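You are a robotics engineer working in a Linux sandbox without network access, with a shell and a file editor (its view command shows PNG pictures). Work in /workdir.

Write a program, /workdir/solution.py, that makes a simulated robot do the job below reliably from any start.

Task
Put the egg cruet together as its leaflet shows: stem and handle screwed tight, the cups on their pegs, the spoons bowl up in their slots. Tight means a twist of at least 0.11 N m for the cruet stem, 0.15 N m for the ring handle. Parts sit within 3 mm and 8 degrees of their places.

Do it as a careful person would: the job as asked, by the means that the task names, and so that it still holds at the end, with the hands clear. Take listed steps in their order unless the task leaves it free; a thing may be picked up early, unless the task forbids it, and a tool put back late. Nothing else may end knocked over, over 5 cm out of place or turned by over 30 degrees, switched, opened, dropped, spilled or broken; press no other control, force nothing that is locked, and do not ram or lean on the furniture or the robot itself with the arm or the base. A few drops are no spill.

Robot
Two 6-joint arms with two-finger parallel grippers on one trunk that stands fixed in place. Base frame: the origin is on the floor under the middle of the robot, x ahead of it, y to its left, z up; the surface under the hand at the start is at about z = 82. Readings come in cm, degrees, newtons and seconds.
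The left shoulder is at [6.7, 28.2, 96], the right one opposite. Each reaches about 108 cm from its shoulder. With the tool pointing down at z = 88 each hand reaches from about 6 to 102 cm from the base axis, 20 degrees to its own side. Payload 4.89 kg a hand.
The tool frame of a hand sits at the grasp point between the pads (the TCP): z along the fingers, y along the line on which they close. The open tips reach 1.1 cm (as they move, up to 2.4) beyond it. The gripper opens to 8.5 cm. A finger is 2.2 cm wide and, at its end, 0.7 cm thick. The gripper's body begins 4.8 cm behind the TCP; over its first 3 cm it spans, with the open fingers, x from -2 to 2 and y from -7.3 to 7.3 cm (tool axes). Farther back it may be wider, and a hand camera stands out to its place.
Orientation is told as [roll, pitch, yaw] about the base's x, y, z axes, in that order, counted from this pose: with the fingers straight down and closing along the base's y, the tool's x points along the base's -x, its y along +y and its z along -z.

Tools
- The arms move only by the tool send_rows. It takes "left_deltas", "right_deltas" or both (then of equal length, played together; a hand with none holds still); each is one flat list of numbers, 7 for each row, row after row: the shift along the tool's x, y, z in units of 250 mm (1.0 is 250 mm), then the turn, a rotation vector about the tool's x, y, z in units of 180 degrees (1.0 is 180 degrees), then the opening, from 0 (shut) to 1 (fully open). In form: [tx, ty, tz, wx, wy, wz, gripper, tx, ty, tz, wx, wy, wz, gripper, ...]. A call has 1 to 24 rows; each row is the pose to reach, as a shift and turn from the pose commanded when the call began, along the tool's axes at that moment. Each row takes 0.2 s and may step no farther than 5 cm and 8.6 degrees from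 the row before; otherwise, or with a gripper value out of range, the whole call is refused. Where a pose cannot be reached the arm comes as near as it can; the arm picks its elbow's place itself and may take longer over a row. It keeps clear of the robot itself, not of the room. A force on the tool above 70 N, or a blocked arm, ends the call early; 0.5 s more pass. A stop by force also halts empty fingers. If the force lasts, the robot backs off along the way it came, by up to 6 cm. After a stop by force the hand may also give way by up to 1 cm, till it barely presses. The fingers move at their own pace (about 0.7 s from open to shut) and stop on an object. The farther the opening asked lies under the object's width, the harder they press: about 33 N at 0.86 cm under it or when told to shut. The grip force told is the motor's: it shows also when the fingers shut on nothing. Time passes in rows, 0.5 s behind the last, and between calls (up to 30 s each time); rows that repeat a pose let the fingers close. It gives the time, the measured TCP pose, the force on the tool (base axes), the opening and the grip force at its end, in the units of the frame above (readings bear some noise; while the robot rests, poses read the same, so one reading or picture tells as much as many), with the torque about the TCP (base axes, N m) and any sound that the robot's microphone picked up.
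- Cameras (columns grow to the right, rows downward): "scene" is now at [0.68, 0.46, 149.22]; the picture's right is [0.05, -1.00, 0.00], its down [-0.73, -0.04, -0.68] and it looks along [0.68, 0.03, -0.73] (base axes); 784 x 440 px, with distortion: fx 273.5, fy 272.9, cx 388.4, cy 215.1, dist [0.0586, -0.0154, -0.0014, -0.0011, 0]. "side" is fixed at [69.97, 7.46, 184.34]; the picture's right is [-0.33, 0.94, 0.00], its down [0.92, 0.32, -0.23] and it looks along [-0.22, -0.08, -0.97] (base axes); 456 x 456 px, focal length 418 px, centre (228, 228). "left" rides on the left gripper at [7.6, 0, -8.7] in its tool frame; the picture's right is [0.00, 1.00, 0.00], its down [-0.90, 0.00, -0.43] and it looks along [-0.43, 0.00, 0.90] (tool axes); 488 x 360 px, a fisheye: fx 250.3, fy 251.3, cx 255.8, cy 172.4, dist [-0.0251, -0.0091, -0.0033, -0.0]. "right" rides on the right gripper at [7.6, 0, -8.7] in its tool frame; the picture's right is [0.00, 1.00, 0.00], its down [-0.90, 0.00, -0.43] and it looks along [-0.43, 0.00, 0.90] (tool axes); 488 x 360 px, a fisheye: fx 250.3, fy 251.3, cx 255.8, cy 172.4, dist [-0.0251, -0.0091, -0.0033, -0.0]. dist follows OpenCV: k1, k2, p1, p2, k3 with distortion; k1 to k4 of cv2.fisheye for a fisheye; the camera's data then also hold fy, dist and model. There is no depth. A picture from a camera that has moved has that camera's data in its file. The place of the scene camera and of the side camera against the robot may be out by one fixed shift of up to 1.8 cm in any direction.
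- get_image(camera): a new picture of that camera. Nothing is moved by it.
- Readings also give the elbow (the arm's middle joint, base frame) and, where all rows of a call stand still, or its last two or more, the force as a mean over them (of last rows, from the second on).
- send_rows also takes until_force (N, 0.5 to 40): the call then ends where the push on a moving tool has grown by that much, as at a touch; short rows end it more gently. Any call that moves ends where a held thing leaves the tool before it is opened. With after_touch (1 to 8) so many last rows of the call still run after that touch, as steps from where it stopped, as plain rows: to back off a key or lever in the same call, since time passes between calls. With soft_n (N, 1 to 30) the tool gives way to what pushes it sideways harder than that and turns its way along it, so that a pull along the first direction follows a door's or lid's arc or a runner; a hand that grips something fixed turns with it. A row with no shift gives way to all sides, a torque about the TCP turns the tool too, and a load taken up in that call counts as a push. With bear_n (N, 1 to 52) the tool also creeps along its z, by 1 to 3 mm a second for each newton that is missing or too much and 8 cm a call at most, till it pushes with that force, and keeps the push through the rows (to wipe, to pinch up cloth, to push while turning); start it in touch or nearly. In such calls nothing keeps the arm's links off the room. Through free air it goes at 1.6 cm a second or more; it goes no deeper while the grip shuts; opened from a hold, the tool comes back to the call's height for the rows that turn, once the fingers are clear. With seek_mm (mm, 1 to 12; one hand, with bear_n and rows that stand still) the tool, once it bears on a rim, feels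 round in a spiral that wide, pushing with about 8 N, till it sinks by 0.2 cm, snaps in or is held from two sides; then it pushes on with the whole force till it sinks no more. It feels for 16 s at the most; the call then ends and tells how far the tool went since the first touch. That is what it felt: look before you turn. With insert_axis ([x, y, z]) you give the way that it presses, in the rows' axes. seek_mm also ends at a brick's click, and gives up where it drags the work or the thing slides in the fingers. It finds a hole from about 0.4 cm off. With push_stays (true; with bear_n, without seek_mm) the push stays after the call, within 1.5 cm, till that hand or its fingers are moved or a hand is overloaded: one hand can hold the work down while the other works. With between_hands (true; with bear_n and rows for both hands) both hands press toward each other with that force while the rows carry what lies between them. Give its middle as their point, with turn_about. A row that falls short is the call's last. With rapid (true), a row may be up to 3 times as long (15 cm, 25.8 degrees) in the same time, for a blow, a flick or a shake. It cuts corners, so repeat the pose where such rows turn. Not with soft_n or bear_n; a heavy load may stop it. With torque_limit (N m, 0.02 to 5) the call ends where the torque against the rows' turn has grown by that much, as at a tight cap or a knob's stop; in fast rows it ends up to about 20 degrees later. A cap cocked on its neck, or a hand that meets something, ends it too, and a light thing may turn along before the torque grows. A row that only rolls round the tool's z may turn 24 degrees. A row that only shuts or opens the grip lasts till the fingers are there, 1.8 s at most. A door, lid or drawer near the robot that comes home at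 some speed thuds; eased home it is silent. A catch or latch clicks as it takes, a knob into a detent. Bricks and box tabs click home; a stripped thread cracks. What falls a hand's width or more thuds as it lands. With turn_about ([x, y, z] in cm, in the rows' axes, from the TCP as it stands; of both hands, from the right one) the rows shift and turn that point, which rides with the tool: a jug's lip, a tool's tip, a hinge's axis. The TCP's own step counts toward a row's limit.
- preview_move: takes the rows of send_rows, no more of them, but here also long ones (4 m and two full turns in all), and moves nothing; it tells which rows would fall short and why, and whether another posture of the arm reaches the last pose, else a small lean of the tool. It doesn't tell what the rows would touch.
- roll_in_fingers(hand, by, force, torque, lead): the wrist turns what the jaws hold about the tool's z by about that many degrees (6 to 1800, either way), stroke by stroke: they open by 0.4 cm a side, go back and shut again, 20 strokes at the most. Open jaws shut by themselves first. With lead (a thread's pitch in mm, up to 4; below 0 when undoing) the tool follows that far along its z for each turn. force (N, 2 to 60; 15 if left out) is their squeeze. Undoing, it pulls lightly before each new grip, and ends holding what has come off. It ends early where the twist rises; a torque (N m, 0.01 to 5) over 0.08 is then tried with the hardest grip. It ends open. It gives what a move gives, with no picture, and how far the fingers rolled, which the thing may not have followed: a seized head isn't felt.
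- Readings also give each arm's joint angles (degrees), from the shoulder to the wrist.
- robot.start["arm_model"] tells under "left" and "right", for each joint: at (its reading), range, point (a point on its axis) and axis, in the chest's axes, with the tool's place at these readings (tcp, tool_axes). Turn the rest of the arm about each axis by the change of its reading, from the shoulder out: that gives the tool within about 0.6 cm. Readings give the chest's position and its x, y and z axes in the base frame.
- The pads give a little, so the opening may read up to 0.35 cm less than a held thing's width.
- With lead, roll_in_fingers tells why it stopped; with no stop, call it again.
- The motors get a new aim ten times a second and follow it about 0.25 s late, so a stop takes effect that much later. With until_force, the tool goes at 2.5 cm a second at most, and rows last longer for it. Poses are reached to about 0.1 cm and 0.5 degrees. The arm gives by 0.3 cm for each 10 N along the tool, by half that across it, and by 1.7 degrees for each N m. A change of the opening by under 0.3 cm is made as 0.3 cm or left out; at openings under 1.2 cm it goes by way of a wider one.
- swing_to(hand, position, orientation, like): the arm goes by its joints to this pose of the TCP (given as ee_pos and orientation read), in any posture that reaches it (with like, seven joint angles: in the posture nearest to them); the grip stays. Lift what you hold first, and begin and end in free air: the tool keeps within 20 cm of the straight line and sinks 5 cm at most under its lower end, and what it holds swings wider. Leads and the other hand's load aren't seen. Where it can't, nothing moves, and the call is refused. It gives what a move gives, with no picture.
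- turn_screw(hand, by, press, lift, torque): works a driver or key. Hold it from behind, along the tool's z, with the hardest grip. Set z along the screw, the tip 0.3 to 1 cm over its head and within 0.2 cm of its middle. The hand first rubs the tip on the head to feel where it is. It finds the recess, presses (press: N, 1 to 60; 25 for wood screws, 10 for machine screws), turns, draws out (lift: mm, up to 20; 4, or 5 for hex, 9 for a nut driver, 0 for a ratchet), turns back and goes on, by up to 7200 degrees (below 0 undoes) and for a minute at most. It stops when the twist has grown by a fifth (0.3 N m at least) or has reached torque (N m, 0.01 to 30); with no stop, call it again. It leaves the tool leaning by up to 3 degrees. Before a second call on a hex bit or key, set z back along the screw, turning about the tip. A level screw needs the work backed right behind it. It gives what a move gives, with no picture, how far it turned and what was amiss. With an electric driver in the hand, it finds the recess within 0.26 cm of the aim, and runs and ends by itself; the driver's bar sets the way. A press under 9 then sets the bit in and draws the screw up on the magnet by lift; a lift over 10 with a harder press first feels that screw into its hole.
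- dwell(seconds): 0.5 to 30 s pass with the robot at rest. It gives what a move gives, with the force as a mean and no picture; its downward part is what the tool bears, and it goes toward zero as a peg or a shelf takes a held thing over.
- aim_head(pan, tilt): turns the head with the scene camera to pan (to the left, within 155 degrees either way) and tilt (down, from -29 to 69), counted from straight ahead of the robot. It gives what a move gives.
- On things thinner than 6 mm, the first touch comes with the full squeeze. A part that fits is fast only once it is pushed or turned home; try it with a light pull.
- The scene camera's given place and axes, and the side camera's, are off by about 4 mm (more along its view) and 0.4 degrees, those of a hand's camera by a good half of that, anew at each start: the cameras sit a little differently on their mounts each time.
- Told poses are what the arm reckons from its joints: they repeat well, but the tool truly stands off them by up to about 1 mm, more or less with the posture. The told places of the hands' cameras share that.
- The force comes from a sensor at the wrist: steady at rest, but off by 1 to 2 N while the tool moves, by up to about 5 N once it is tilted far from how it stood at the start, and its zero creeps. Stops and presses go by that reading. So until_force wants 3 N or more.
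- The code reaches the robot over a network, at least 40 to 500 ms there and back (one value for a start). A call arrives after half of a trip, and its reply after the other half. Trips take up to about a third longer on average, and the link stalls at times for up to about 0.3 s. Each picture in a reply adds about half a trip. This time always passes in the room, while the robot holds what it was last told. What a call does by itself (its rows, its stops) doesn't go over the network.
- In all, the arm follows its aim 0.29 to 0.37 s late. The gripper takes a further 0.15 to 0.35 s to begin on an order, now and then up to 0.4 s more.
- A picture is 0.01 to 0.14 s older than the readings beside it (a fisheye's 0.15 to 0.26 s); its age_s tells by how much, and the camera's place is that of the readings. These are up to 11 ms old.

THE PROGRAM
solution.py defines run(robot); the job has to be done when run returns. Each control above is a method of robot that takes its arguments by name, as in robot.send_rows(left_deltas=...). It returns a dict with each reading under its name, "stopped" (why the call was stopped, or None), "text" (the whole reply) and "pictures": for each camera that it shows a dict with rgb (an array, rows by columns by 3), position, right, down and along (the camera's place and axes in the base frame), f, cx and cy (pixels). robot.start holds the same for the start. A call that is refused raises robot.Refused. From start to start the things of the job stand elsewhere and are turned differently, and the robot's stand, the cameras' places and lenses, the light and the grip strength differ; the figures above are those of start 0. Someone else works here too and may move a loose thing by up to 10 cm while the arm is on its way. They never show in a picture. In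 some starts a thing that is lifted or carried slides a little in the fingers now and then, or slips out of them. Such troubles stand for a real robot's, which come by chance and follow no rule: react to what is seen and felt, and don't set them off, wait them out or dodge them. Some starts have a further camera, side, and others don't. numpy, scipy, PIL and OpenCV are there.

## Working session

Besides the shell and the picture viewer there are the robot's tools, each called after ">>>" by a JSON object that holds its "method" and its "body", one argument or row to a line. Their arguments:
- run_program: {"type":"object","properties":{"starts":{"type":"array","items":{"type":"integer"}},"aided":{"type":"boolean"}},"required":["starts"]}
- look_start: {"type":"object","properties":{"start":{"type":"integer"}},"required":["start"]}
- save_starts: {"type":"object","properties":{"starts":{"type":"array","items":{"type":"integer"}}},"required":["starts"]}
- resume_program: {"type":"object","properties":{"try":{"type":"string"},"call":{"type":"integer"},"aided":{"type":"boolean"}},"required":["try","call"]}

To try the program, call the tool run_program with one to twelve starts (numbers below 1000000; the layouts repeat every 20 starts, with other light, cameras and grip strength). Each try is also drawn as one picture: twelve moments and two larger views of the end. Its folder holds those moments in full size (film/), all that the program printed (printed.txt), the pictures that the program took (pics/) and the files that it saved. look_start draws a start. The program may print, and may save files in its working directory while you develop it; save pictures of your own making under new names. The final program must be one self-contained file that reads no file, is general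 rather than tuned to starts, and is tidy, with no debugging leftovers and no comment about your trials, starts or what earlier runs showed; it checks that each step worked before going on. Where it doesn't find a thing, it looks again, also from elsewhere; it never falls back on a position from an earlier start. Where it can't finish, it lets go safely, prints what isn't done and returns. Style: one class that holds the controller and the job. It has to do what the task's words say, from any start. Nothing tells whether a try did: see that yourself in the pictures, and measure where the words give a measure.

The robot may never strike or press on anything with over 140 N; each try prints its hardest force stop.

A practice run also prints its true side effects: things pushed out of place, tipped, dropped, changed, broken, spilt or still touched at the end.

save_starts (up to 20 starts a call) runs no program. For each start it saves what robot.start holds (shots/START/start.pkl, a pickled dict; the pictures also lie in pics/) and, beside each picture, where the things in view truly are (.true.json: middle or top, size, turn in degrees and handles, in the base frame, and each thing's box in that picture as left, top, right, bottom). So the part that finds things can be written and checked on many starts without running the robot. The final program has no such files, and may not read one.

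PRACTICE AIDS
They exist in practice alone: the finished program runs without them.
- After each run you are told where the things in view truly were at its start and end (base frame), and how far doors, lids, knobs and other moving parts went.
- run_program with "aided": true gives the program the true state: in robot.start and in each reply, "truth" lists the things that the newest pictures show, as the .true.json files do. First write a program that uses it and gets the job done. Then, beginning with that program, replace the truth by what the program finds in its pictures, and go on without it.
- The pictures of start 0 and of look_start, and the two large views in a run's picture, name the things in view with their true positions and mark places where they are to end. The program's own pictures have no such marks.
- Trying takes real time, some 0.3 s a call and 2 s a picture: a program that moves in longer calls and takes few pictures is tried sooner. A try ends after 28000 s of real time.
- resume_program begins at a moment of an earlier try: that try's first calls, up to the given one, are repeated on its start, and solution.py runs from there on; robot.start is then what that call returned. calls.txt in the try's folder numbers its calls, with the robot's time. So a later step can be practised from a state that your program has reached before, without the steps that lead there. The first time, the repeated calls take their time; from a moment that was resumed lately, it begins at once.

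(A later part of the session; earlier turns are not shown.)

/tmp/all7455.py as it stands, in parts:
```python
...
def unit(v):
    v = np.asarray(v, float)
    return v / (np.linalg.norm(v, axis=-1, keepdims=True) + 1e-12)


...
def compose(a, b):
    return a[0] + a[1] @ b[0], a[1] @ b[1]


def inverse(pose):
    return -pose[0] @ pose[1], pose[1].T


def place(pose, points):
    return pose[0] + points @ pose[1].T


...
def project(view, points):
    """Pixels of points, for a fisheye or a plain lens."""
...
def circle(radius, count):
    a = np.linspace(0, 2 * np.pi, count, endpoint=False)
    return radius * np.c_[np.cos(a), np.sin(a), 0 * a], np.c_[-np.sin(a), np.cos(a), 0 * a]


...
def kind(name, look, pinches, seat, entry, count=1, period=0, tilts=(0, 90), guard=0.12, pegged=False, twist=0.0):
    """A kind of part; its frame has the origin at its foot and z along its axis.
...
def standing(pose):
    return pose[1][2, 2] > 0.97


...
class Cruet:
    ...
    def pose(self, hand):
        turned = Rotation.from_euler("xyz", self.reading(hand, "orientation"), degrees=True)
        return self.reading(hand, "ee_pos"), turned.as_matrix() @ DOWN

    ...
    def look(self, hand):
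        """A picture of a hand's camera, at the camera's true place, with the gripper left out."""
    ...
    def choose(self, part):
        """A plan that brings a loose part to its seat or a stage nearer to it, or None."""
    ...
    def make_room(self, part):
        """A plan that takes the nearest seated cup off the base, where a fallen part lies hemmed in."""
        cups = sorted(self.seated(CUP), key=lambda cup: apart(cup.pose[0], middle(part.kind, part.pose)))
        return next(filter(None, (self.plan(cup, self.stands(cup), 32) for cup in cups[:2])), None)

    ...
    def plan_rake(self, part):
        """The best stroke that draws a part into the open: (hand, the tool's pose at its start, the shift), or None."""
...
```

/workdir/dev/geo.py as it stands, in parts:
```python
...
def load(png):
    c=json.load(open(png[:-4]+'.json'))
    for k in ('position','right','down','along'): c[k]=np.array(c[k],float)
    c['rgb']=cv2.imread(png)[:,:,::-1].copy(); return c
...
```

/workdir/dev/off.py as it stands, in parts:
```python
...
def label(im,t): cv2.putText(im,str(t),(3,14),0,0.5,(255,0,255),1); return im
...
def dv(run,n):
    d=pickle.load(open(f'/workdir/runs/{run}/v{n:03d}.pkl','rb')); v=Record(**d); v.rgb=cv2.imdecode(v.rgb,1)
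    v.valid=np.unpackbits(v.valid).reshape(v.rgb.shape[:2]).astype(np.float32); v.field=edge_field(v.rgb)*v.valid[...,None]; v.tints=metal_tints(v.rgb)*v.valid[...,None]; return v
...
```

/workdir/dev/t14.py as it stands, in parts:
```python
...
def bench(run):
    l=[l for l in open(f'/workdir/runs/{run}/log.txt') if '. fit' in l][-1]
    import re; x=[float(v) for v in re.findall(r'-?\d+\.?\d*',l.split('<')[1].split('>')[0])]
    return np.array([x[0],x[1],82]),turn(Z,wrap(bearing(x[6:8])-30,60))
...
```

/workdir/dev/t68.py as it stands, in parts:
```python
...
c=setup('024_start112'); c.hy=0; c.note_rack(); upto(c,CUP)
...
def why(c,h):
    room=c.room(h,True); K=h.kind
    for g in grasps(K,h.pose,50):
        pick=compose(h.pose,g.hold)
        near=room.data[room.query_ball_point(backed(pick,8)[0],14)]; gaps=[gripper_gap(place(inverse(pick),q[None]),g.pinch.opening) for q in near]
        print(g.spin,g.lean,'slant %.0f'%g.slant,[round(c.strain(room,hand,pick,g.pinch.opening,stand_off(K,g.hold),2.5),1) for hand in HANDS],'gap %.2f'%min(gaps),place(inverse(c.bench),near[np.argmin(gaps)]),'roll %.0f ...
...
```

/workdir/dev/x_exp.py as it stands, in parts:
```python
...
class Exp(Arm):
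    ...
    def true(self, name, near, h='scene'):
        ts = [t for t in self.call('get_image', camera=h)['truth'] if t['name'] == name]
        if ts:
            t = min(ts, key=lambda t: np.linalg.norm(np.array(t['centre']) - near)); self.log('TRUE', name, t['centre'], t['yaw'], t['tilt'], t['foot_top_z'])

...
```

```bash
cd /workdir/dev; sed -n 301,600p p6_job.py
```

```text
                self.forget(part)
            raise Setback(f"the {kind.name} is not where it was")
        if kind is SPOON and standing(part.pose):
            return at_height(point, part.pose[0][2]), part.pose[1]
        floors = (BASE_HEIGHT,) if apart(point, self.base["right"][0]) < 9 else (0.0, BOARD_HEIGHT)
        gap = min(TABLE + np.array(floors) - bottom(kind, (point, axes)), key=abs)
        return point + Z * gap * (abs(gap) < 0.45), axes

    def plan_rake(self, part):
        """The best stroke that draws a part into the open: (hand, the tool's pose at its start, the shift), or None."""
        room, skin, centre = self.room(part), place(part.pose, part.kind.look.skin), middle(part.kind, part.pose)
        best, bound, hedge = None, np.inf, self.room(part, board=True)
        for way in map(heading, range(0, 360, 15)):
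            gaps = [room.query(skin + way * length)[0].min() for length in np.linspace(0, RAKE, 10)]
            if min(gaps[1:]) < min(gaps[0] - 0.05, 0.3):
                continue
            freedom = (2 * min(room.query(centre + RAKE * way + 6 * Z)[0], 8.0)
                       + 2 * min(hedge.query(skin + RAKE * way)[0].min(), 2.0) - 0.5 * way @ self.bench[1][:, 0])
            hook = centre + way * (((skin - centre) @ way).min() - 1.4)
            for hand in HANDS:
                for yaw in bearing(self.bench[1][:, 0]) + np.array([0, -25, 25, -50, 50]):
                    if part.kind is HANDLE:
                        hook = place(part.pose, HANDLE.look.bodies[1].at) - 0.3 * heading(yaw)
                    axes = pointing(yaw, 30 if part.kind is HANDLE else 18)
                    start = at_height(hook, skin[:, 2].min() + 0.2) - axes @ [1.1, 0, tip_reach(0)], axes
                    cost = max(self.strain(room, hand, (start[0] + way * length, axes), 0.0, 4, 0, bound + freedom)
                               for length in (0, RAKE / 2, RAKE)) - freedom
                    if cost < bound:
                        best, bound = (hand, start, RAKE * way), cost
        return best

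    def rake(self, part):
        """Draws a part that cannot be gripped where it lies into the open, with the tips of the shut fingers."""
        kind = part.kind
        part.pose = self.confirm(self.scan([middle(kind, part.pose)], CLOSE).views, part, 0.5)
        stroke = None if kind.pegged and standing(part.pose) else self.plan_rake(part)
        if stroke:
            hand, start, way = stroke
            self.travel(hand, backed(start, 4), 0.1)
            self.move(hand, start, step=0.4, until_force=4)
            self.move(hand, (self.aim[hand][0] + way, start[1]), step=0.4, until_force=7)
            self.move(hand, backed(self.aim[hand], 4), step=1.5)
        self.forget(part)
        if not stroke:
            raise Setback(f"no way to take the {kind.name}")
        self.examine(kind, [middle(kind, part.pose) + way], FAINT)

    def carry(self, plan):
        """Takes a part, sets it down as planned and looks whether it stays there."""
        hand, part = plan.hand, plan.part
        self.tried.append((hand, compose(part.pose, plan.grasp.hold)))
        self.take(plan)
        smooth = self.lower(plan)
        self.grip(hand, plan.grasp.pinch.opening)
        self.held, self.tried = None, []
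        part.pose, part.seat = plan.target, plan.seat
        self.move(hand, backed(self.aim[hand], stand_off(part.kind, plan.hold)), step=2.5)
        if part.seat is None:
            self.confirm([self.look(hand)], part, 0.3)
        elif part.kind is PLATE or not smooth or not shown([self.look(hand)], part):
            self.inspect()

    def approach(self, hand, part, grasp):
        """Measures a part from two sides and puts the open fingers round it."""
        kind, opening = part.kind, grasp.pinch.opening
        pose = compose(part.pose, grasp.hold)
        yaw, back = lean_and_yaw(hand, pose)[1], stand_off(kind, grasp.hold)
        aside = yaw - np.copysign(70, yaw - lean_and_yaw(hand, self.aim[hand])[1])
        views = self.observe(hand, place(part.pose, Z * grasp.pinch.height), CLOSE, [aside])
        self.travel(hand, backed(pose, back), opening)
        part.pose = self.confirm(views + [self.look(hand)], part, 0.5)
        pose = compose(part.pose, hold_of(kind, part.pose, grasp))
        if self.move(hand, backed(pose, back - 0.8), pose, step=0.5, until_force=5):
            if np.linalg.norm(self.pose(hand)[0] - pose[0]) > 0.4:
                self.move(hand, backed(pose, back))
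                if standing(part.pose) or len(self.tried) % 2:
                    self.forget(part)
                else:
                    self.rake(part)
                raise Setback(f"the fingers met something at the {kind.name}")

    def take(self, plan):
        """Grips a part and lifts it free. The plan's hold is then the tool's pose in the part's frame."""
        hand, part, pinch = plan.hand, plan.part, plan.grasp.pinch
        self.approach(hand, part, plan.grasp)
        width = self.grip(hand, 0.0)
        if abs(width - pinch.width) > 0.35:
            self.grip(hand, pinch.opening)
            self.move(hand, backed(self.aim[hand], stand_off(part.kind, plan.grasp.hold)), step=2.5)
            self.forget(part)
            raise Setback(f"the fingers missed the {part.kind.name}")
        point, axes = compose(inverse(part.pose), self.pose(hand))
        plan.hold = point + axes[:, 1] * ((Z * pinch.height - point) @ axes[:, 1]), axes
        self.held, lift, part.seat = plan, self.lift(part), None
        self.move(hand, raised(self.aim[hand], lift), step=1.5)
        if self.width(hand) < width - 0.3:
            self.grip(hand, 0.0)
            self.check_hold(self.look(hand), plan)
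            self.move(hand, raised(compose(part.pose, plan.hold), lift), step=1.5)

    def check_hold(self, view, plan):
        """Corrects the hold by the hand's picture: the part may have slid down or swivelled between the pads."""
        kind, pinch, tool = plan.part.kind, plan.grasp.pinch, self.pose(plan.hand)
        if not self.holds(plan):
            raise Setback(f"the {kind.name} has left the fingers")
        point, axes = compose(tool, inverse(plan.hold))
        play = [(tool[1][:, 1], 4), (np.cross(tool[1][:, 1], Z), 8)] if kind is SPOON else [(tool[1][:, 1], 2)]
        found = []
        for slid in np.arange(0.0, 2.1 if self.width(plan.hand) > pinch.width - 0.4 else 5.1, 0.5):
            swivels = [swing(axis, angle, axes[:, 2] * pinch.height + slid * Z) for axis, angle in play]
            found.append(fit([view], kind.look, (point - slid * Z, axes), [shift(Z, 0.25), *swivels]))
        pose, score = max(found, key=lambda candidate: candidate[1])
        if score < found[0][1] + 0.08:
            pose = found[0][0]
        slid = point[2] - pose[0][2]
        if kind is SPOON or slid > 0.3:
            plan.hold = compose(inverse(pose if kind is SPOON else (point - slid * Z, axes)), tool)

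    def holds(self, plan):
        return self.width(plan.hand) > 0.2

    def slot_seen(self, view, target, aside):
        """A spoon's target as this view shows the plate, shifted across the slot toward the camera."""
        point, axes = target
        out = axes[:, 1]
        plate = point - SLOT_CIRCLE * out + (PLATE.seat - SPOON.seat) * Z, turn(Z, bearing(out))
        seen, score = fit([view], PLATE.look, plate, [shift(X, 0.3), shift(Y, 0.3)])
        if score > 0.25:
            point = at_height(place(seen, SLOT_CIRCLE * X), point[2])
        return point + out * aside * np.sign((view.position - point) @ out), axes

    def lower(self, plan):
        """Brings the held part down onto its target. Where it stands on a rim, it feels round or tries beside it.

        Tells whether all went so smoothly that the base cannot have been shifted.
        """
        hand, kind = plan.hand, plan.part.kind
        entry = 0.0 if plan.seat is None else kind.entry
        slotted, hold, felt = kind is SPOON and entry > 0, plan.hold, False
        self.travel(hand, raised(compose(plan.target, plan.hold), entry + HOVER), held=plan.part, hold=plan.hold)
        heights = np.r_[np.arange(entry + 0.3, entry - 0.45, -0.16), np.arange(entry - 0.5, 0.5, -0.55),
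                        np.arange(min(0.5, entry - 0.5), -0.5 if entry else -1.2, -0.16)]
        for aside in SLOT_TRIES if slotted else (0.0, 0.0):
            view = self.look(hand)
            self.check_hold(view, plan)
            point, axes = compose(self.slot_seen(view, plan.target, aside) if slotted else plan.target, plan.hold)
            within = 0.05 if slotted or kind is PLATE else 0.09
            over = self.steer(hand, (point + (entry + 0.45) * Z, axes), inverse(plan.hold)[0], within if entry else np.inf)
            point = at_height(over, point[2])
            self.play(hand, [self.eased(hand, (point + height * Z, axes)) for height in heights], until_force=4)
            home = point[2] + (min(0.6, entry / 2) if entry else np.inf)
            if self.pose(hand)[0][2] > home and not slotted:
                self.play(hand, [self.aim[hand]] * 2, bear_n=8, seek_mm=4, insert_axis=(-axes[2]).tolist())
                felt = True
            if self.pose(hand)[0][2] <= home:
                return not felt and np.linalg.norm(plan.hold[0] - hold[0]) < 1.0
            self.move(hand, (point + (entry + 1.5) * Z, axes))
        raise Setback(f"the {kind.name} does not go onto its seat")

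    def twist(self, hand, count):
        return np.mean([self.call("dwell", seconds=0.5)[f"{hand}_ft_torque"][2] for _ in range(count)])

    def screw(self, part):
        """Turns a seated part in half turns till it is snug, then in small steps till it has its twist.

        The hand presses down meanwhile, so that the loose base stays put, and centres itself anew after each stroke.
        """
        kind, pinch, room = part.kind, part.kind.pinches[0], self.room(part)
        hold = hold_of(kind, part.pose, Record(pinch=pinch, spin=0, lean=0))
        point, back = compose(part.pose, hold)[0], stand_off(kind, hold)
        hand = min(HANDS, key=lambda hand: self.strain(
            room, hand, (point, pointing(posture(hand, (point, DOWN)).pan)), pinch.opening, back, 0))
        point = at_height(self.base[hand][0], point[2])
        last = posture(hand, (point, DOWN)).pan - 90
        yaw = last + (110 + wrap(bearing(part.pose[1][:, 0]) - last - 110, 180) if kind.period else 180)
        wide = 1.3 + 2 * np.abs(kind.look.skin[:, 0]).max()
        self.travel(hand, (point + back * Z, pointing(yaw)), wide)
        if self.move(hand, (point, pointing(yaw)), step=0.5, until_force=5):
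            raise Setback(f"the fingers met something at the {kind.name}")
        zero, snug = self.twist(hand, 4), 0
        for _ in range(18):
            if abs(self.grip(hand, 0.0) - pinch.width) > 0.45:
                break
            first = self.pose(hand)[0]
            while yaw > last + (-50 if snug else 3) and not part.tight:
                here = self.aim[hand][0]
                if snug:
                    self.play(hand, [(here, pointing(yaw - 3.0))], bear_n=12)
                    twist = self.reading(hand, "ft_torque")[2] - zero
                    part.tight = twist > kind.twist - 0.04 and self.twist(hand, 3) - zero > kind.twist - 0.02
                    snug -= twist < 0.06
                else:
                    steps = np.linspace(yaw, last, int(np.ceil((yaw - last) / 7.6)) + 1)[1:25]
                    snug = 8 * self.play(hand, [(here, pointing(step)) for step in steps], bear_n=8, torque_limit=0.1)
                yaw = lean_and_yaw(hand, self.aim[hand])[1]
                part.pose = part.pose[0], turn(Z, yaw)
            point = at_height((first + self.pose(hand)[0]) / 2, point[2])
            self.grip(hand, wide)
            if part.tight:
                part.pose = raised(part.pose, -0.35)
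                self.move(hand, raised(self.aim[hand], back), step=2.5)
                return
            self.play(hand, [(point, pointing(yaw + step)) for step in np.r_[0:181:22.5, 180]])
            yaw += 180
        raise Setback(f"the {kind.name} does not come tight")

    # ------------------------------------------------------------ the job

    def undone(self):
        """The kinds of parts that are not yet as the leaflet shows, in its order."""
        askew = abs(self.skew) > 3 and not self.seated(COLLAR)
        return [kind for kind in STEPS if (kind is PLATE and askew)
                or sum(part.tight or not kind.twist for part in self.seated(kind)) < kind.count]

    def advance(self, kind):
        if len(self.seated(kind)) < kind.count:
            self.fetch(kind)
            if not self.undone():
                self.inspect()
        elif kind is PLATE:
            plan = self.plan(self.seated(PLATE)[0], self.seats(PLATE, 0), 32)
            if not plan:
                raise Setback("no way to set the plate straight")
            self.carry(plan)
        else:
            self.screw(self.seated(kind)[0])
            self.inspect()

    def set_aside(self, plan):
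        """Lowers the held part to the bare table: as it stood or lay before, a spoon nearly flat."""
        part, pinch, room = plan.part, plan.grasp.pinch, self.room(plan.part)
        tips = (60, -60) if part.kind is SPOON and standing(part.pose) else (0,)
        spot = self.free_spot(part)
        targets = [resting(part.kind, spot, turn(Z, yaw) @ part.pose[1] @ turn(plan.hold[1][:, 1], tip))
                   for yaw in range(0, 360, 30) for tip in tips]
        plan.seat = None
        plan.target = min(targets, key=lambda target: self.strain(room, plan.hand, compose(target, plan.hold), pinch.opening, 4, 2))
        self.lower(plan)

    def recover(self):
        """Frees the hand after a setback, and looks the cruet over if the hand was at work on it."""
        hand, plan = self.busy, self.held
        at_cruet = apart(self.aim[hand][0], self.base[hand][0]) < 11
        if plan:
            if self.holds(plan):
                self.set_aside(plan)
            part, self.held = plan.part, None
            part.pose = compose(self.pose(hand), inverse(plan.hold))
            if plan.seat is not None and apart(part.pose[0], plan.target[0]) < 1.0:
                part.pose, part.seat = plan.target, plan.seat
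            else:
                self.forget(part)
        if self.opening[hand] == 0.0:
            self.grip(hand, self.width(hand) + 1.5)
        self.move(hand, backed(self.aim[hand], 5.0), step=1.0, until_force=10)
        if at_cruet:
            self.inspect()

    def let_go(self):
        """Lowers what the hand still holds till it rests on something, and leaves it there."""
        hand, (point, axes) = self.busy, self.aim[self.busy]
        self.move(hand, (at_height(point, TABLE + 2.5), axes), step=0.5, until_force=4)
        self.grip(hand, self.held.grasp.pinch.opening)
        self.held = None
        self.move(hand, backed(self.aim[hand], 6.0), step=1.0, until_force=10)

    def assemble(self):
        """Works through the leaflet, going on after setbacks as long as there is hope."""
        setbacks, troubled, stocked = 0, False, False
        for _ in range(90):
            try:
                if len(self.base) < len(HANDS):
                    self.find_base()
                elif troubled:
                    self.recover()
                elif setbacks >= 12 or not self.undone():
                    break
                elif not stocked:
                    stocked = True
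                    self.take_stock()
                else:
                    self.advance(self.undone()[0])
                troubled = False
            except Setback as setback:
                print("Setback:", setback)
                setbacks, troubled = setbacks + 1, not troubled or self.held is not None
                if setbacks > 15:
                    break
        with suppress(Setback):
            if self.held:
                self.let_go()
            if self.busy:
                self.park(self.busy)
        left = ", ".join(kind.name for kind in self.undone())
        print(f"Not done: {left}." if left else "The cruet is put together.")


def run(robot):
    Cruet(robot).assemble()
```

```bash
cd /workdir/dev; cat t68.py; cat go2.sh; cat ed.py; ls ../shots | head -30; python3 - <<'E'
import json,glob
f=sorted(glob.glob('/workdir/shots/0/**/*.true.json',recursive=True)); print(f)
d=json.load(open(f[0])); print(type(d)); 
for t in (d if isinstance(d,list) else d.get('things',d)): print(t)
E
```

```text
from t48 import *
c=setup('024_start112'); c.hy=0; c.note_rack(); upto(c,CUP)
cups=[p for p in c.parts if p.kind is CUP]; b=c.base['right']
for cup,seat in zip(cups,(2,3,4,5,0)):
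    pass
pts=[(61.7,-0.1),(74.1,-5.7),(67.3,3.9),(62.4,-6.9),(68.6,-9.6)]
for cup,p in zip(cups,pts):
    seat=min(range(6),key=lambda s:apart(place(b,PEG_CIRCLE*heading(60*s)),p)); cup.seat=seat; cup.pose=place(b,PEG_CIRCLE*heading(60*seat)),np.eye(3)
h=cups[5]; h.pose=P([74.6,-10.57,83.5],[.97,-.22,.12],[.23,.97,0]); print('depth',place(inverse(c.bench),middle(CUP,h.pose)))
def why(c,h):
    room=c.room(h,True); K=h.kind
    for g in grasps(K,h.pose,50):
        pick=compose(h.pose,g.hold)
        near=room.data[room.query_ball_point(backed(pick,8)[0],14)]; gaps=[gripper_gap(place(inverse(pick),q[None]),g.pinch.opening) for q in near]
        print(g.spin,g.lean,'slant %.0f'%g.slant,[round(c.strain(room,hand,pick,g.pinch.opening,stand_off(K,g.hold),2.5),1) for hand in HANDS],'gap %.2f'%min(gaps),place(inverse(c.bench),near[np.argmin(gaps)]),'roll %.0f'%posture('right',pick).roll)
if __name__=='__main__':
    why(c,h)
    bd=c.beds(h,c.stands(h)); print([round(bearing(x[2][1][:,2])) for x in bd[::2]]); pl=c.plan(h,bd,50); print(pl and pl.cost)
export OMP_NUM_THREADS=1 OPENBLAS_NUM_THREADS=1
(python3 $1 0 > /tmp/a.txt & python3 $1 1 > /tmp/b.txt; wait); cat /tmp/a.txt /tmp/b.txt | sort | grep -E "$2"
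def ed(f,*pairs):
    s=open(f).read()
    for a,b in zip(pairs[::2],pairs[1::2]):
        assert s.count(a)==1,(s.count(a),a)
        s=s.replace(a,b)
    open(f,'w').write(s)
0
1
10
11
12
13
14
15
16
17
18
19
2
20
21
22
23
24
25
26
27
28
29
3
30
31
32
33
34
35
['/workdir/shots/0/pics/000_left.true.json', '/workdir/shots/0/pics/000_right.true.json', '/workdir/shots/0/pics/000_scene.true.json', '/workdir/shots/0/pics/000_side.true.json']
<class 'dict'>
{'name': 'plated egg cup', 'centre': [66.6, -19.1, 85.6], 'size': [4.2, 4.0, 5.2], 'yaw': -89.0, 'tilt': 0, 'foot_top_z': [83.0, 88.2], 'box': [26, 141, 49, 165]}
{'name': 'plated egg cup', 'centre': [66.7, -26.7, 85.6], 'size': [4.2, 4.0, 5.2], 'yaw': -89.0, 'tilt': 0, 'foot_top_z': [83.0, 88.2], 'box': [13, 143, 31, 166]}
{'name': 'plated egg cup', 'centre': [63.1, -40.5, 84.6], 'size': [4.2, 4.0, 5.2], 'yaw': -68.0, 'tilt': 0, 'foot_top_z': [82.0, 87.2], 'box': [-7, 135, 11, 155]}
{'name': 'plated egg cup', 'centre': [60.6, -19.2, 85.6], 'size': [4.2, 4.0, 5.2], 'yaw': -89.0, 'tilt': 0, 'foot_top_z': [83.0, 88.2], 'box': [20, 116, 44, 141]}
{'name': 'plated egg cup', 'centre': [66.3, -32.8, 85.6], 'size': [4.2, 4.0, 5.2], 'yaw': 174.0, 'tilt': 0, 'foot_top_z': [83.0, 88.2], 'box': [3, 143, 20, 165]}
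{'name': 'plated egg cup', 'centre': [60.8, -34.4, 85.6], 'size': [4.2, 4.0, 5.2], 'yaw': -89.0, 'tilt': 0, 'foot_top_z': [83.0, 88.2], 'box': [-3, 124, 16, 147]}
{'name': 'slotted spoon plate', 'centre': [54.9, 15.3, 83.7], 'size': [9.6, 9.5, 1.6], 'yaw': -84.0, 'tilt': 0, 'foot_top_z': [82.9, 84.5], 'box': [132, 44, 189, 104]}
{'name': 'gilt collar', 'centre': [57.9, 33.5, 83.6], 'size': [2.1, 2.0, 1.4], 'yaw': 67.0, 'tilt': 0, 'foot_top_z': [82.9, 84.3], 'box': [261, 81, 274, 94]}
{'name': 'egg spoon', 'centre': [61.8, 34.3, 88.6], 'size': [2.0, 0.4, 10.1], 'yaw': -84.0, 'tilt': 0, 'foot_top_z': [83.6, 93.7], 'box': [269, 118, 284, 126]}
{'name': 'egg spoon', 'centre': [62.2, 30.3, 88.6], 'size': [2.0, 0.4, 10.1], 'yaw': -84.0, 'tilt': 0, 'foot_top_z': [83.6, 93.7], 'box': [238, 120, 253, 128]}
{'name': 'egg spoon', 'centre': [62.6, 26.4, 88.6], 'size': [2.0, 0.4, 10.1], 'yaw': -84.0, 'tilt': 0, 'foot_top_z': [83.6, 93.7], 'box': [209, 123, 224, 132]}
{'name': 'egg spoon', 'centre': [63.0, 22.4, 88.6], 'size': [2.0, 0.4, 10.1], 'yaw': -84.0, 'tilt': 0, 'foot_top_z': [83.6, 93.7], 'box': [180, 128, 197, 136]}
{'name': 'egg spoon', 'centre': [63.4, 18.4, 88.6], 'size': [2.0, 0.4, 10.1], 'yaw': -84.0, 'tilt': 0, 'foot_top_z': [83.6, 93.7], 'box': [155, 131, 171, 139]}
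{'name': 'egg spoon', 'centre': [63.8, 14.4, 88.6], 'size': [2.0, 0.4, 10.1], 'yaw': -84.0, 'tilt': 0, 'foot_top_z': [83.6, 93.7], 'box': [131, 135, 147, 143]}
{'name': 'cruet stem', 'centre': [52.2, 34.4, 88.6], 'size': [2.1, 2.1, 11.5], 'yaw': -84.0, 'tilt': 0, 'foot_top_z': [82.9, 94.4], 'box': [267, 44, 285, 60]}
{'name': 'ring handle', 'centre': [58.4, 24.6, 83.6], 'size': [4.2, 1.9, 5.8], 'yaw': -85.0, 'tilt': 98, 'foot_top_z': [82.3, 85.0], 'box': [200, 74, 225, 110]}
```

```bash
cd /workdir/dev; cat t69.py; cat t48.py; cat dbg.py dbg2.py; ls ../runs | grep -E '^02' | tr '\n' ' '
```

```text
from off import *
ims=[]
for run in ('024_start112','024_start110','024_start97','024_start122'):
    s=pickle.load(open(f'/workdir/runs/{run}/stock.pkl','rb'))
    xs=np.arange(28,-12,-0.12); ys=np.arange(50,-45,-0.12)
    G=place(s['bench'],np.dstack(np.broadcast_arrays(xs[:,None],ys[None],0.3)))
    acc=[]
    ns=sorted(int(os.path.basename(f)[1:4]) for f in glob.glob(f'/workdir/runs/{run}/v[0-9][0-9][0-9].pkl'))
    for n in ns[-130::2]:
        v=dv(run,n); u=project(v,G).astype(np.float32)
        im=cv2.remap(v.rgb,u[...,0],u[...,1],1).astype(np.float32); ok=(cv2.remap(v.valid,u[...,0],u[...,1],1)>0.9)&(unit(v.position-G)[...,2]>0.7)
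        im[~ok]=np.nan; acc.append(im)
    im=np.nan_to_num(np.nanmedian(acc,0)).astype(np.uint8).copy()
    for x in range(-10,28,10):
        for y in range(-40,51,10): cv2.drawMarker(im,(int((50-y)/.12),int((28-x)/.12)),(0,0,255),0,6)
    ims.append(label(im,run))
cv2.imwrite('/workdir/v/a.png',np.vstack(ims)[...,::-1])
from fake import *
np.set_printoptions(precision=2)
def setup(run):
    S=pickle.load(open(f'/workdir/runs/{run}/stock.pkl','rb')); r=Robot(S['state']); r.w=0; c=Dry(r); r.c=c; c.out=[]
    c.base,c.bench,c.fixtures=S['base'],S['bench'],S['fixtures']; c.busy='left'
    c.parts=[Record(kind=KK[n],pose=p,seat=None,tight=False) for n,p in S['parts']]; return c
def P(p,z,x): z=unit(z); x=unit(np.array(x)-z*(z@x)); return np.array(p,float),np.c_[x,np.cross(z,x),z]
def upto(c,kind):
    while c.undone()[0] is not kind: c.advance(c.undone()[0])
if __name__=='__main__':
  c=setup('021_start116'); upto(c,HANDLE); h=next(p for p in c.parts if p.kind is HANDLE)
  print(c.fixtures['rack'][-20::10], c.bench[0])
  for pose in (P([54.29,6.33,83.95],[.46,-.88,-.14],[.88,.47,0]),P([53.69,7.32,83.9],[.99,0,-.13],[0,1,-.06]),P([50.18,10.09,83.9],[.98,-.18,-.11],[.18,.98,0])):
    h.pose=pose; room=c.room(h); print()
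    for g in grasps(HANDLE,pose,50):
        pick=compose(pose,g.hold)
        near=room.data[room.query_ball_point(backed(pick,8)[0],14)]; gaps=[gripper_gap(place(inverse(pick),q[None]),g.pinch.opening) for q in near]
        print(g.pinch.width,g.spin,g.lean,'slant %.0f'%g.slant,[round(c.strain(room,hand,pick,g.pinch.opening,stand_off(HANDLE,g.hold),2.2),1) for hand in HANDS],'gap %.2f'%min(gaps),near[np.argmin(gaps)],'roll %.0f'%posture('left',pick).roll)
    b=c.beds(h,c.stands(h)); print([round(bearing(x[2][1][:,2])) for x in b[::2]]); pl=c.plan(h,b,50); print(pl and pl.cost)


# ---------------------------------------------------------------- DEV ONLY
import pickle, traceback, time, functools
np.set_printoptions(suppress=True, precision=2, linewidth=220)
_log = open('log.txt', 'w')
_depth = [0]; _n = [0]


def log(*a):
    print(' ' * _depth[0] + ' '.join(str(x) for x in a), file=_log, flush=True)


def brief(v):
    if isinstance(v, tuple) and len(v) == 2 and isinstance(v[1], np.ndarray) and v[1].shape == (3, 3):
        return '<%s z%s x%s>' % (v[0], v[1][:, 2], v[1][:, 0])
    if isinstance(v, Record):
        if hasattr(v, 'rgb'): return 'view%s' % getattr(v, 'n', '')
        if hasattr(v, 'kind') and hasattr(v, 'pose'): return '%s@%s' % (v.kind.name, brief(v.pose))
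        if hasattr(v, 'name'): return v.name
        return '{' + ' '.join('%s=%s' % (k, brief(x)) for k, x in vars(v).items()) + '}'
    if isinstance(v, (list, tuple)): return '[' + ','.join(brief(x) for x in v[:6]) + (',..%d' % len(v) if len(v) > 6 else '') + ']'
    if isinstance(v, float): return '%.2f' % v
    if isinstance(v, np.ndarray) and v.size > 9: return 'array'
    return str(v)[:90]


def _trace(name):
    f = getattr(Cruet, name)
    def g(self, *a, **k):
        log('>', name, 't=%.0f' % self.state['t'], *map(brief, a), *('%s=%s' % (x, brief(y)) for x, y in k.items())); _depth[0] += 1
        try:
            r = f(self, *a, **k)
        except Exception as e:
            log('!!', name, type(e).__name__, str(e)[:200])
            if not isinstance(e, Setback) and not hasattr(e, 'seen'): e.seen = 1; log(traceback.format_exc())
            raise
        finally:
            _depth[0] -= 1
        if r is not None: log(' =', brief(r))
        return r
    setattr(Cruet, name, g)


def _wrap():
    call, look = Cruet.call, Cruet.look
    def call2(self, control, **a):
        r = call(self, control, **a)
        h = next((k[:-7] for k in a if k.endswith('_deltas')), None)
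        if h:
            o = {k: v for k, v in a.items() if not k.endswith('_deltas')}
            log('. t=%.1f %s n=%d %s' % (r['t'], h[0], len(a[h + '_deltas']) // 7, o or ''), r[h + '_ee_pos'], r[h + '_orientation'], 'F', r[h + '_wrist_force'], 'Tz', r[h + '_ft_torque'][2], 'w', r[h + '_gripper_width'], ('STOP ' + r['stopped'][:150]) if r['stopped'] else '')
        for l in r['text'].split('\n'):
            if any(w in l.lower() for w in ('thud', 'crack', 'click', 'sound', 'short', 'first touch')): log('. TEXT', l[:200])
        return r
    def look2(self, hand):
        v = look(self, hand); _n[0] += 1; v.n = _n[0]
        d = {k: x for k, x in vars(v).items() if k not in ('field', 'valid', 'tints')}
        d.update(valid=np.packbits(v.valid > 0.5), tool=self.pose(hand), hand=hand, truth=self.state.get('truth'), t=self.state['t'], width=self.state[hand + '_gripper_width'])
        d['rgb'] = cv2.imencode('.png', v.rgb)[1]
        pickle.dump(d, open('v%03d.pkl' % v.n, 'wb')); log('. view', v.n, hand, 'share %.2f' % self.mount[hand].share if v.n < 12 else '')
        return v
    Cruet.call, Cruet.look = call2, look2
    for name, f in list(vars(Cruet).items()):
        if callable(f) and name not in QUIET and not name.startswith('_'): _trace(name)
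    global fit
    fit0 = fit
    def fit(views, part, pose, freedoms, scales=(1.0, 0.3, 0.1)):
        r = fit0(views, part, pose, freedoms, scales)
        if len(scales) > 2: log('. fit', brief(views), brief(r[0]), 'moved', r[0][0] - pose[0], 'score %.2f' % r[1], match(views, part, r[0])[0])
        return r


QUIET = {'ways', 'eased', 'width', 'likeliest', 'call', 'reading', 'pose', 'play', 'move', 'grip', 'room', 'fence', 'clearance', 'route', 'look', 'calibrate', 'strain', 'seats', 'travel', 'park', 'missing', 'spot', 'lift', 'undone', 'stands', 'free_spot', 'advance', 'observe', 'detect', 'confirm', 'check_hold', 'seated', 'taken', 'nearer_hand', 'holds', 'scan', 'note', 'choose', 'plan', 'shown', 'note_rack', 'twist'}
_wrap()


# ---------------------------------------------------------------- DEV ONLY: truth
NAMES = {'stem': 'cruet stem', 'cup': 'plated egg cup', 'plate': 'slotted spoon plate', 'collar': 'gilt collar', 'handle': 'ring handle', 'spoon': 'egg spoon'}
CAP = 1500; _me = []


def true_of(self, kind, pose, tag):
    ts = [t for t in self.state.get('truth') or [] if t['name'] == NAMES[kind.name]]
    if ts:
        m = middle(kind, pose); t = min(ts, key=lambda t: np.linalg.norm(m - t['centre']))
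        log('. TRUE', tag, kind.name, 'true-model', t['centre'] - m, 'tilt %s/%.0f yaw %s/%.0f' % (t['tilt'], angle_between(pose[1][:, 2], Z), t['yaw'], bearing(pose[1][:, 0])))


def _wrap2():
    global shown
    shown0 = shown
    confirm, check, assemble, note, twist, inspect, advance = Cruet.confirm, Cruet.check_hold, Cruet.assemble, Cruet.note, Cruet.twist, Cruet.inspect, Cruet.advance
    call = Cruet.call
    def call2(self, control, **a):
        if self.state['t'] > CAP: raise TimeoutError
        return call(self, control, **a)
    Cruet.call = call2
    def confirm2(self, views, part, reach):
        try:
            pose = confirm(self, views, part, reach)
        except Setback:
            true_of(self, part.kind, part.pose, 'lost'); raise
        log('. likeness %.2f last %.2f' % (likeness(views, part.kind, pose), likeness(views[-1:], part.kind, pose)))
        true_of(self, part.kind, pose, 'confirm'); return pose
    def check2(self, view, plan):
        hold = plan.hold
        pickle.dump((plan.part.kind.name, vars(plan.grasp.pinch), hold), open('h%03d.pkl' % _n[0], 'wb'))
        true_of(self, plan.part.kind, compose(self.pose(plan.hand), inverse(hold)), 'hold0')
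        check(self, view, plan)
        if plan.hold is not hold: true_of(self, plan.part.kind, compose(self.pose(plan.hand), inverse(plan.hold)), 'hold1')
    def note2(self, kind, finds, enough):
        n = len(self.parts); r = note(self, kind, finds, enough)
        ts = [t for t in (self.robot.start.get('truth') or []) + (self.state.get('truth') or []) if t['name'] == NAMES[kind.name]]
        off = lambda pose: min([np.linalg.norm(middle(kind, pose) - t['centre']) for t in ts], default=-1)
        for p in self.parts[n:]:
            log('. found %.2f' % next(s for s, q in finds if q is p.pose), 'off %.2f' % off(p.pose), brief(p))
        rest = sorted(((s, q) for s, q in finds if not self.taken(middle(kind, q))), key=lambda f: -f[0])[:1]
        for s, q in rest: log('. next %s %.2f off %.2f' % (kind.name, s, off(q)), brief(q))
        return r
    def shown2(views, part):
        if not views: return False
        pose = refine(views, part.kind, part.pose, 0.2, (1.0, 0.3))[0]
        log('. shown', part.kind.name, part.seat, np.array([likeness([view], part.kind, pose) for view in views]))
        true_of(_me[0], part.kind, part.pose, 'shown')
        return shown0(views, part)
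    def twist2(self, hand, count):
        r = twist(self, hand, count); log('. twist %.3f' % r); return r
    def inspect2(self):
        before = self.base['right']; inspect(self); after = self.base['right']
        t = next((t for t in self.state.get('truth') or [] if 'base' in t['name']), None)
        log('. base moved', after[0] - before[0], 'turned %.1f' % bearing((before[1].T @ after[1])[:, 0]), t and 'true-model %s yaw %.1f' % ((t['centre'] - after[0])[:2], wrap(t['yaw'] - bearing(after[1][:, 0]), 60)))
    def assemble2(self):
        pickle.dump(self.robot.start.get('truth'), open('truth.pkl', 'wb'))
        _me.append(self)
        try:
            assemble(self)
        except TimeoutError:
            print('CAP', [k.name for k in self.undone()], len(self.seated(SPOON)))
        except Exception as e:
            print('CRASH', repr(e)[:100])
        print('t=%.0f' % self.state['t'])
    Cruet.confirm, Cruet.check_hold, Cruet.assemble, Cruet.note, shown, Cruet.twist, Cruet.inspect = confirm2, check2, assemble2, note2, shown2, twist2, inspect2


_wrap2()


def _wrap3():
    stock = Cruet.take_stock
    def stock2(self):
        stock(self)
        pickle.dump(dict(parts=[(p.kind.name, p.pose) for p in self.parts], base=self.base, bench=self.bench, fixtures=self.fixtures, state={k: v for k, v in self.state.items() if k not in ('pictures', 'arm_model')}), open('stock.pkl', 'wb'))
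    Cruet.take_stock = stock2


_wrap3()
020_start107 020_start110 020_start112 020_start113 020_start114 020_start115 020_start116 020_start117 020_start118 020_start119 020_start120 020_start121 021_start107 021_start110 021_start112 021_start113 021_start114 021_start115 021_start116 021_start117 021_start118 021_start119 021_start120 021_start121 022_start114 022_start115 022_start120 022_start122 022_start123 022_start124 022_start125 022_start126 022_start128 022_start129 022_start131 022_start136 023_start141 023_start145 023_start147 023_start150 023_start151 023_start152 023_start153 023_start154 023_start156 023_start157 023_start158 023_start159 024_start102 024_start109 024_start110 024_start112 024_start115 024_start117 024_start120 024_start122 024_start129 024_start97 
```

```bash
cd /workdir/dev; cat > t70.py <<'E'
from off import *
import warnings; warnings.simplefilter('ignore')
runs={}
for d in sorted(glob.glob('/workdir/runs/02[123]_start*')): runs[int(d.split('start')[1])%20]=os.path.basename(d)
ims=[]
for L in sorted(runs):
    run=runs[L]
    s=pickle.load(open(f'/workdir/runs/{run}/stock.pkl','rb'))
    g=0.16
    xs=np.arange(24,-2,-g); ys=np.arange(55,-50,-g)
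    G=place(s['bench'],np.dstack(np.broadcast_arrays(xs[:,None],ys[None],0.1)))
    acc=[]
    ns=sorted(int(os.path.basename(f)[1:4]) for f in glob.glob(f'/workdir/runs/{run}/v[0-9][0-9][0-9].pkl'))
    for n in ns[:60]:
        v=dv(run,n); u=project(v,G).astype(np.float32)
        im=cv2.remap(v.rgb,u[...,0],u[...,1],1).astype(np.float32); ok=(cv2.remap(v.valid,u[...,0],u[...,1],1)>0.9)&(unit(v.position-G)[...,2]>0.6)
        im[~ok]=np.nan; acc.append(im)
    im=np.nan_to_num(np.nanmedian(acc,0)).astype(np.uint8).copy()
    for x in (0,10,12,20):
        for y in range(-40,51,10): cv2.drawMarker(im,(int((55-y)/g),int((24-x)/g)),(0,0,255),0,5)
    ims.append(label(im,'%d'%L))
while len(ims)%2: ims.append(ims[0]*0)
cv2.imwrite('/workdir/v/a.png',np.hstack([np.vstack(ims[:len(ims)//2]),np.vstack(ims[len(ims)//2:])])[...,::-1])
E
time python3 t70.py
```

```text
real	0m57.170s
user	0m49.192s
sys	0m4.911s
```

View /workdir/v/a.png

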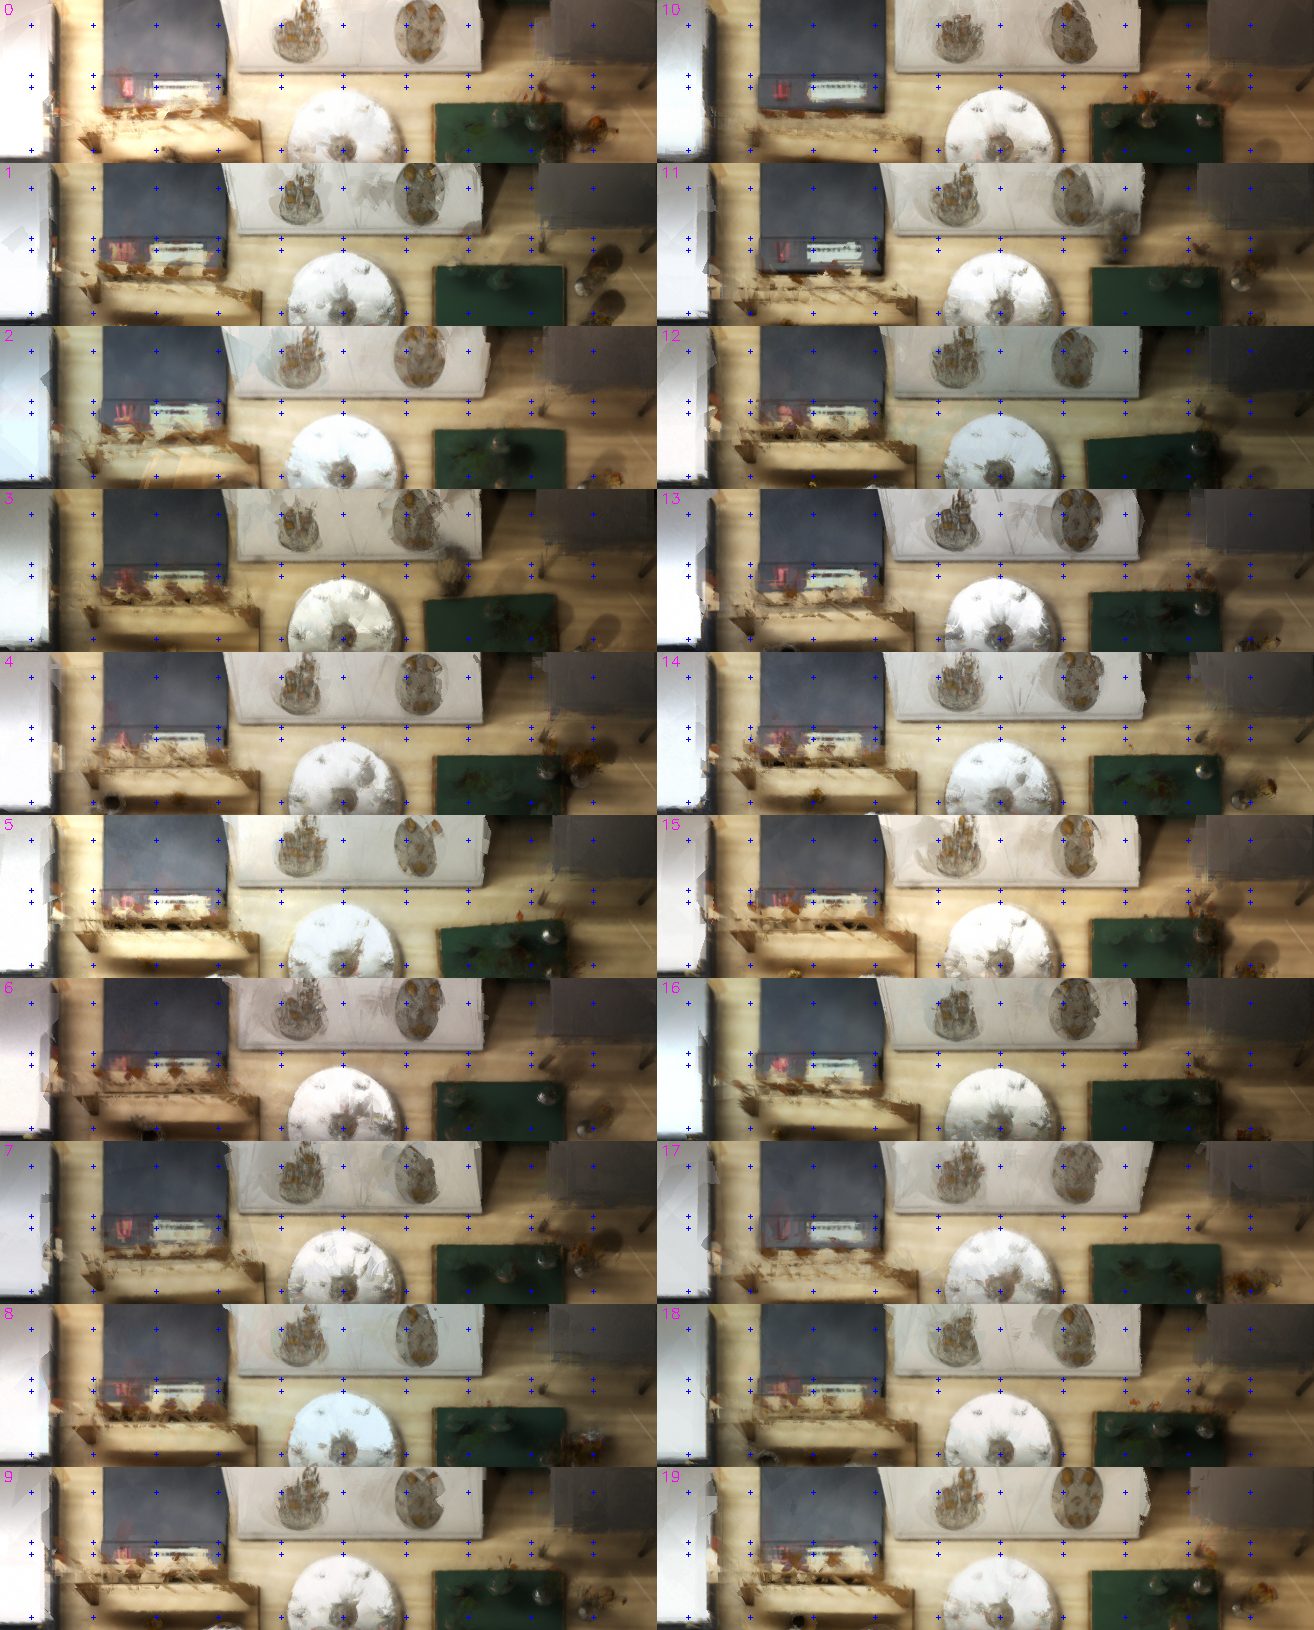

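```bash
cd /workdir/dev; mkdir -p bak024; cp p?_*.py bak024/; cat > t71.py <<'E'
from t68 import *
def fence(self):
    known = np.vstack([np.zeros((1, 3))] + [place(compose(inverse(self.bench), part.pose), part.kind.look.skin) for part in self.parts])
    wall = []
    for y in np.arange(-60.0, 60.0):
        x = max(9.5, known[np.abs(known[:, 1] - y) < W, 0].max(initial=0) + 0.6)
        if x>10 and -28<y<16: wall += [(12.2+0.5*max(z-1,0),y,z) for z in range(30)]
        else: wall += [(x + (0.5 * z if z > 9 else 0), y, z) for z in range(30)]
    return place(self.bench, np.array(wall + [(x, y, 5) for x in range(-16, 10) for y in range(45, 60)]))
def rep(tag):
    pl=c.choose(h); rk=c.plan_rake(h)
    print(tag, pl and (round(pl.cost,1),pl.hand,pl.grasp.slant,standing(pl.target)), 'rake',rk and (rk[0],rk[2]@c.bench[1]))
rep('old')
mr=c.make_room(h); print('room',mr and place(inverse(c.bench),mr.part.pose[0]))
old=mr.part.pose; mr.part.pose=mr.target; rep('old, one cup off'); mr.part.pose=old
Dry.fence=fence
for W in (7,11):
    rep('new %d'%W)
    mr.part.pose=mr.target; rep('new, one cup off'); mr.part.pose=old
why(c,h)
E
time python3 t71.py
```

```text
depth [ 8.31 -9.1   1.81]
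old None rake None
room [ 5.88 -3.43  1.4 ]
old, one cup off None rake ('left', array([-0.43, -4.48,  0.  ]))
new 7 (np.float64(3.9), 'right', np.float64(13.12067405016502), np.False_) rake None
new, one cup off (np.float64(3.8), 'right', np.float64(13.12067405016502), np.False_) rake ('right', array([-1.58, -4.22,  0.  ]))
new 11 (np.float64(3.9), 'right', np.float64(13.12067405016502), np.False_) rake None
new, one cup off (np.float64(3.8), 'right', np.float64(13.12067405016502), np.False_) rake ('right', array([-1.58, -4.22,  0.  ]))
90 -80 slant 3 [inf, inf] gap 0.00 [ 17.7 -13.   12. ] roll 155
270 80 slant 3 [np.float64(7.2), np.float64(3.4)] gap 0.54 [12.2 -6.   1. ] roll -25
90 -90 slant 7 [inf, inf] gap 0.00 [ 18.2 -11.   13. ] roll 153
270 90 slant 7 [np.float64(3.4), np.float64(3.4)] gap 0.55 [12.2 -7.   1. ] roll -27
90 -70 slant 13 [inf, inf] gap 0.00 [ 16.7 -13.   10. ] roll 156
270 70 slant 13 [inf, np.float64(2.4)] gap 1.01 [12.2 -6.   1. ] roll -24
90 -100 slant 17 [np.float64(7.1), np.float64(6.5)] gap 0.37 [12.7 -7.   2. ] roll 153
270 100 slant 17 [np.float64(4.6), np.float64(4.6)] gap 0.37 [12.7 -7.   2. ] roll -27
90 -60 slant 23 [inf, inf] gap 0.00 [ 16.7 -13.   10. ] roll 159
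270 60 slant 23 [inf, inf] gap 0.00 [ 16.7 -10.   10. ] roll -21
90 -110 slant 27 [inf, inf] gap 0.00 [ 7.49 -4.7   6.35] roll 153
270 110 slant 27 [inf, inf] gap 0.00 [-1.94 -6.04  6.6 ] roll -27
90 -50 slant 33 [inf, inf] gap 0.00 [ 16.2 -13.    9. ] roll 161
270 50 slant 33 [inf, inf] gap 0.00 [ 16.2 -13.    9. ] roll -19
90 -120 slant 37 [inf, inf] gap 0.00 [ 6.17 -5.47  6.6 ] roll 154
270 120 slant 37 [inf, inf] gap 0.00 [-2.05 -6.42  5.1 ] roll -26
90 -40 slant 43 [inf, inf] gap 0.00 [ 14.2 -10.    5. ] roll 164
270 40 slant 43 [inf, inf] gap 0.00 [ 14.2 -10.    5. ] roll -16
90 -130 slant 47 [inf, inf] gap 0.00 [ 0.56 -8.4   6.5 ] roll 156
270 130 slant 47 [inf, inf] gap 0.00 [-1.87 -7.02  4.1 ] roll -24
real	0m48.687s
user	0m48.184s
sys	0m0.651s
```

```bash
cd /workdir/dev; cat > t72.py <<'E'
from off import *
import warnings; warnings.simplefilter('ignore')
run='024_start112'
s=pickle.load(open(f'/workdir/runs/{run}/stock.pkl','rb'))
ns=sorted(int(os.path.basename(f)[1:4]) for f in glob.glob(f'/workdir/runs/{run}/v[0-9][0-9][0-9].pkl'))
V=[dv(run,n) for n in ns[:80]]
def grid(x0,k):
    zs=np.arange(14,1,-0.1); ys=np.arange(16,-21,-0.1)
    return place(s['bench'],np.dstack(np.broadcast_arrays((x0+k*zs)[:,None],ys[None],zs[:,None])))
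def stack(G):
    acc=[]
    for v in V:
        u=project(v,G).astype(np.float32)
        im=cv2.remap(v.rgb,u[...,0],u[...,1],1).astype(np.float32).mean(2); ok=(cv2.remap(v.valid,u[...,0],u[...,1],1)>0.9)
        im=im-cv2.GaussianBlur(im,(0,0),8); ok=cv2.erode(ok.astype(np.uint8),np.ones((15,15)))>0
        im[~ok]=np.nan; acc.append(im)
    return np.array(acc)
a=stack(grid(12.5,.5)); keep=np.argsort(-np.isfinite(a).mean((1,2)))[:16]; V0=V; V=[V[i] for i in keep]
res=[]
for x0 in np.arange(11.5,15,0.3):
    for k in np.arange(0.3,0.75,0.04):
        a=stack(grid(x0,k)); res.append((np.nanmean(np.abs(a-np.nanmedian(a,0))),x0,k))
print(np.round(sorted(res)[:6],2))
ims=[]
for v in sorted(V0,key=lambda v:np.linalg.norm(place(inverse(s['bench']),v.position)-[10,-18,15]))[:40:7]:
    im=cv2.resize(v.rgb,None,fx=1.3,fy=1.3)
    for y in (-22,-12,0):
        for z in range(0,14): 
            u=project(v,place(s['bench'],np.array([12.2+0.5*max(z-1,0),y,z])))*1.3; cv2.circle(im,tuple(int(q) for q in u),1,(255,0,0),-1)
    ims.append(im)
cv2.imwrite('/workdir/v/a.png',np.vstack([np.hstack(ims[i:i+2]) for i in (0,2,4)])[...,::-1])
E
time python3 t72.py
```

```text
[[ 3.72 12.1   0.58]
 [ 3.81 12.4   0.54]
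 [ 3.82 12.4   0.5 ]
 [ 3.83 12.1   0.62]
 [ 3.86 11.8   0.66]
 [ 3.94 11.8   0.62]]
real	0m14.072s
user	0m13.683s
sys	0m0.544s
```

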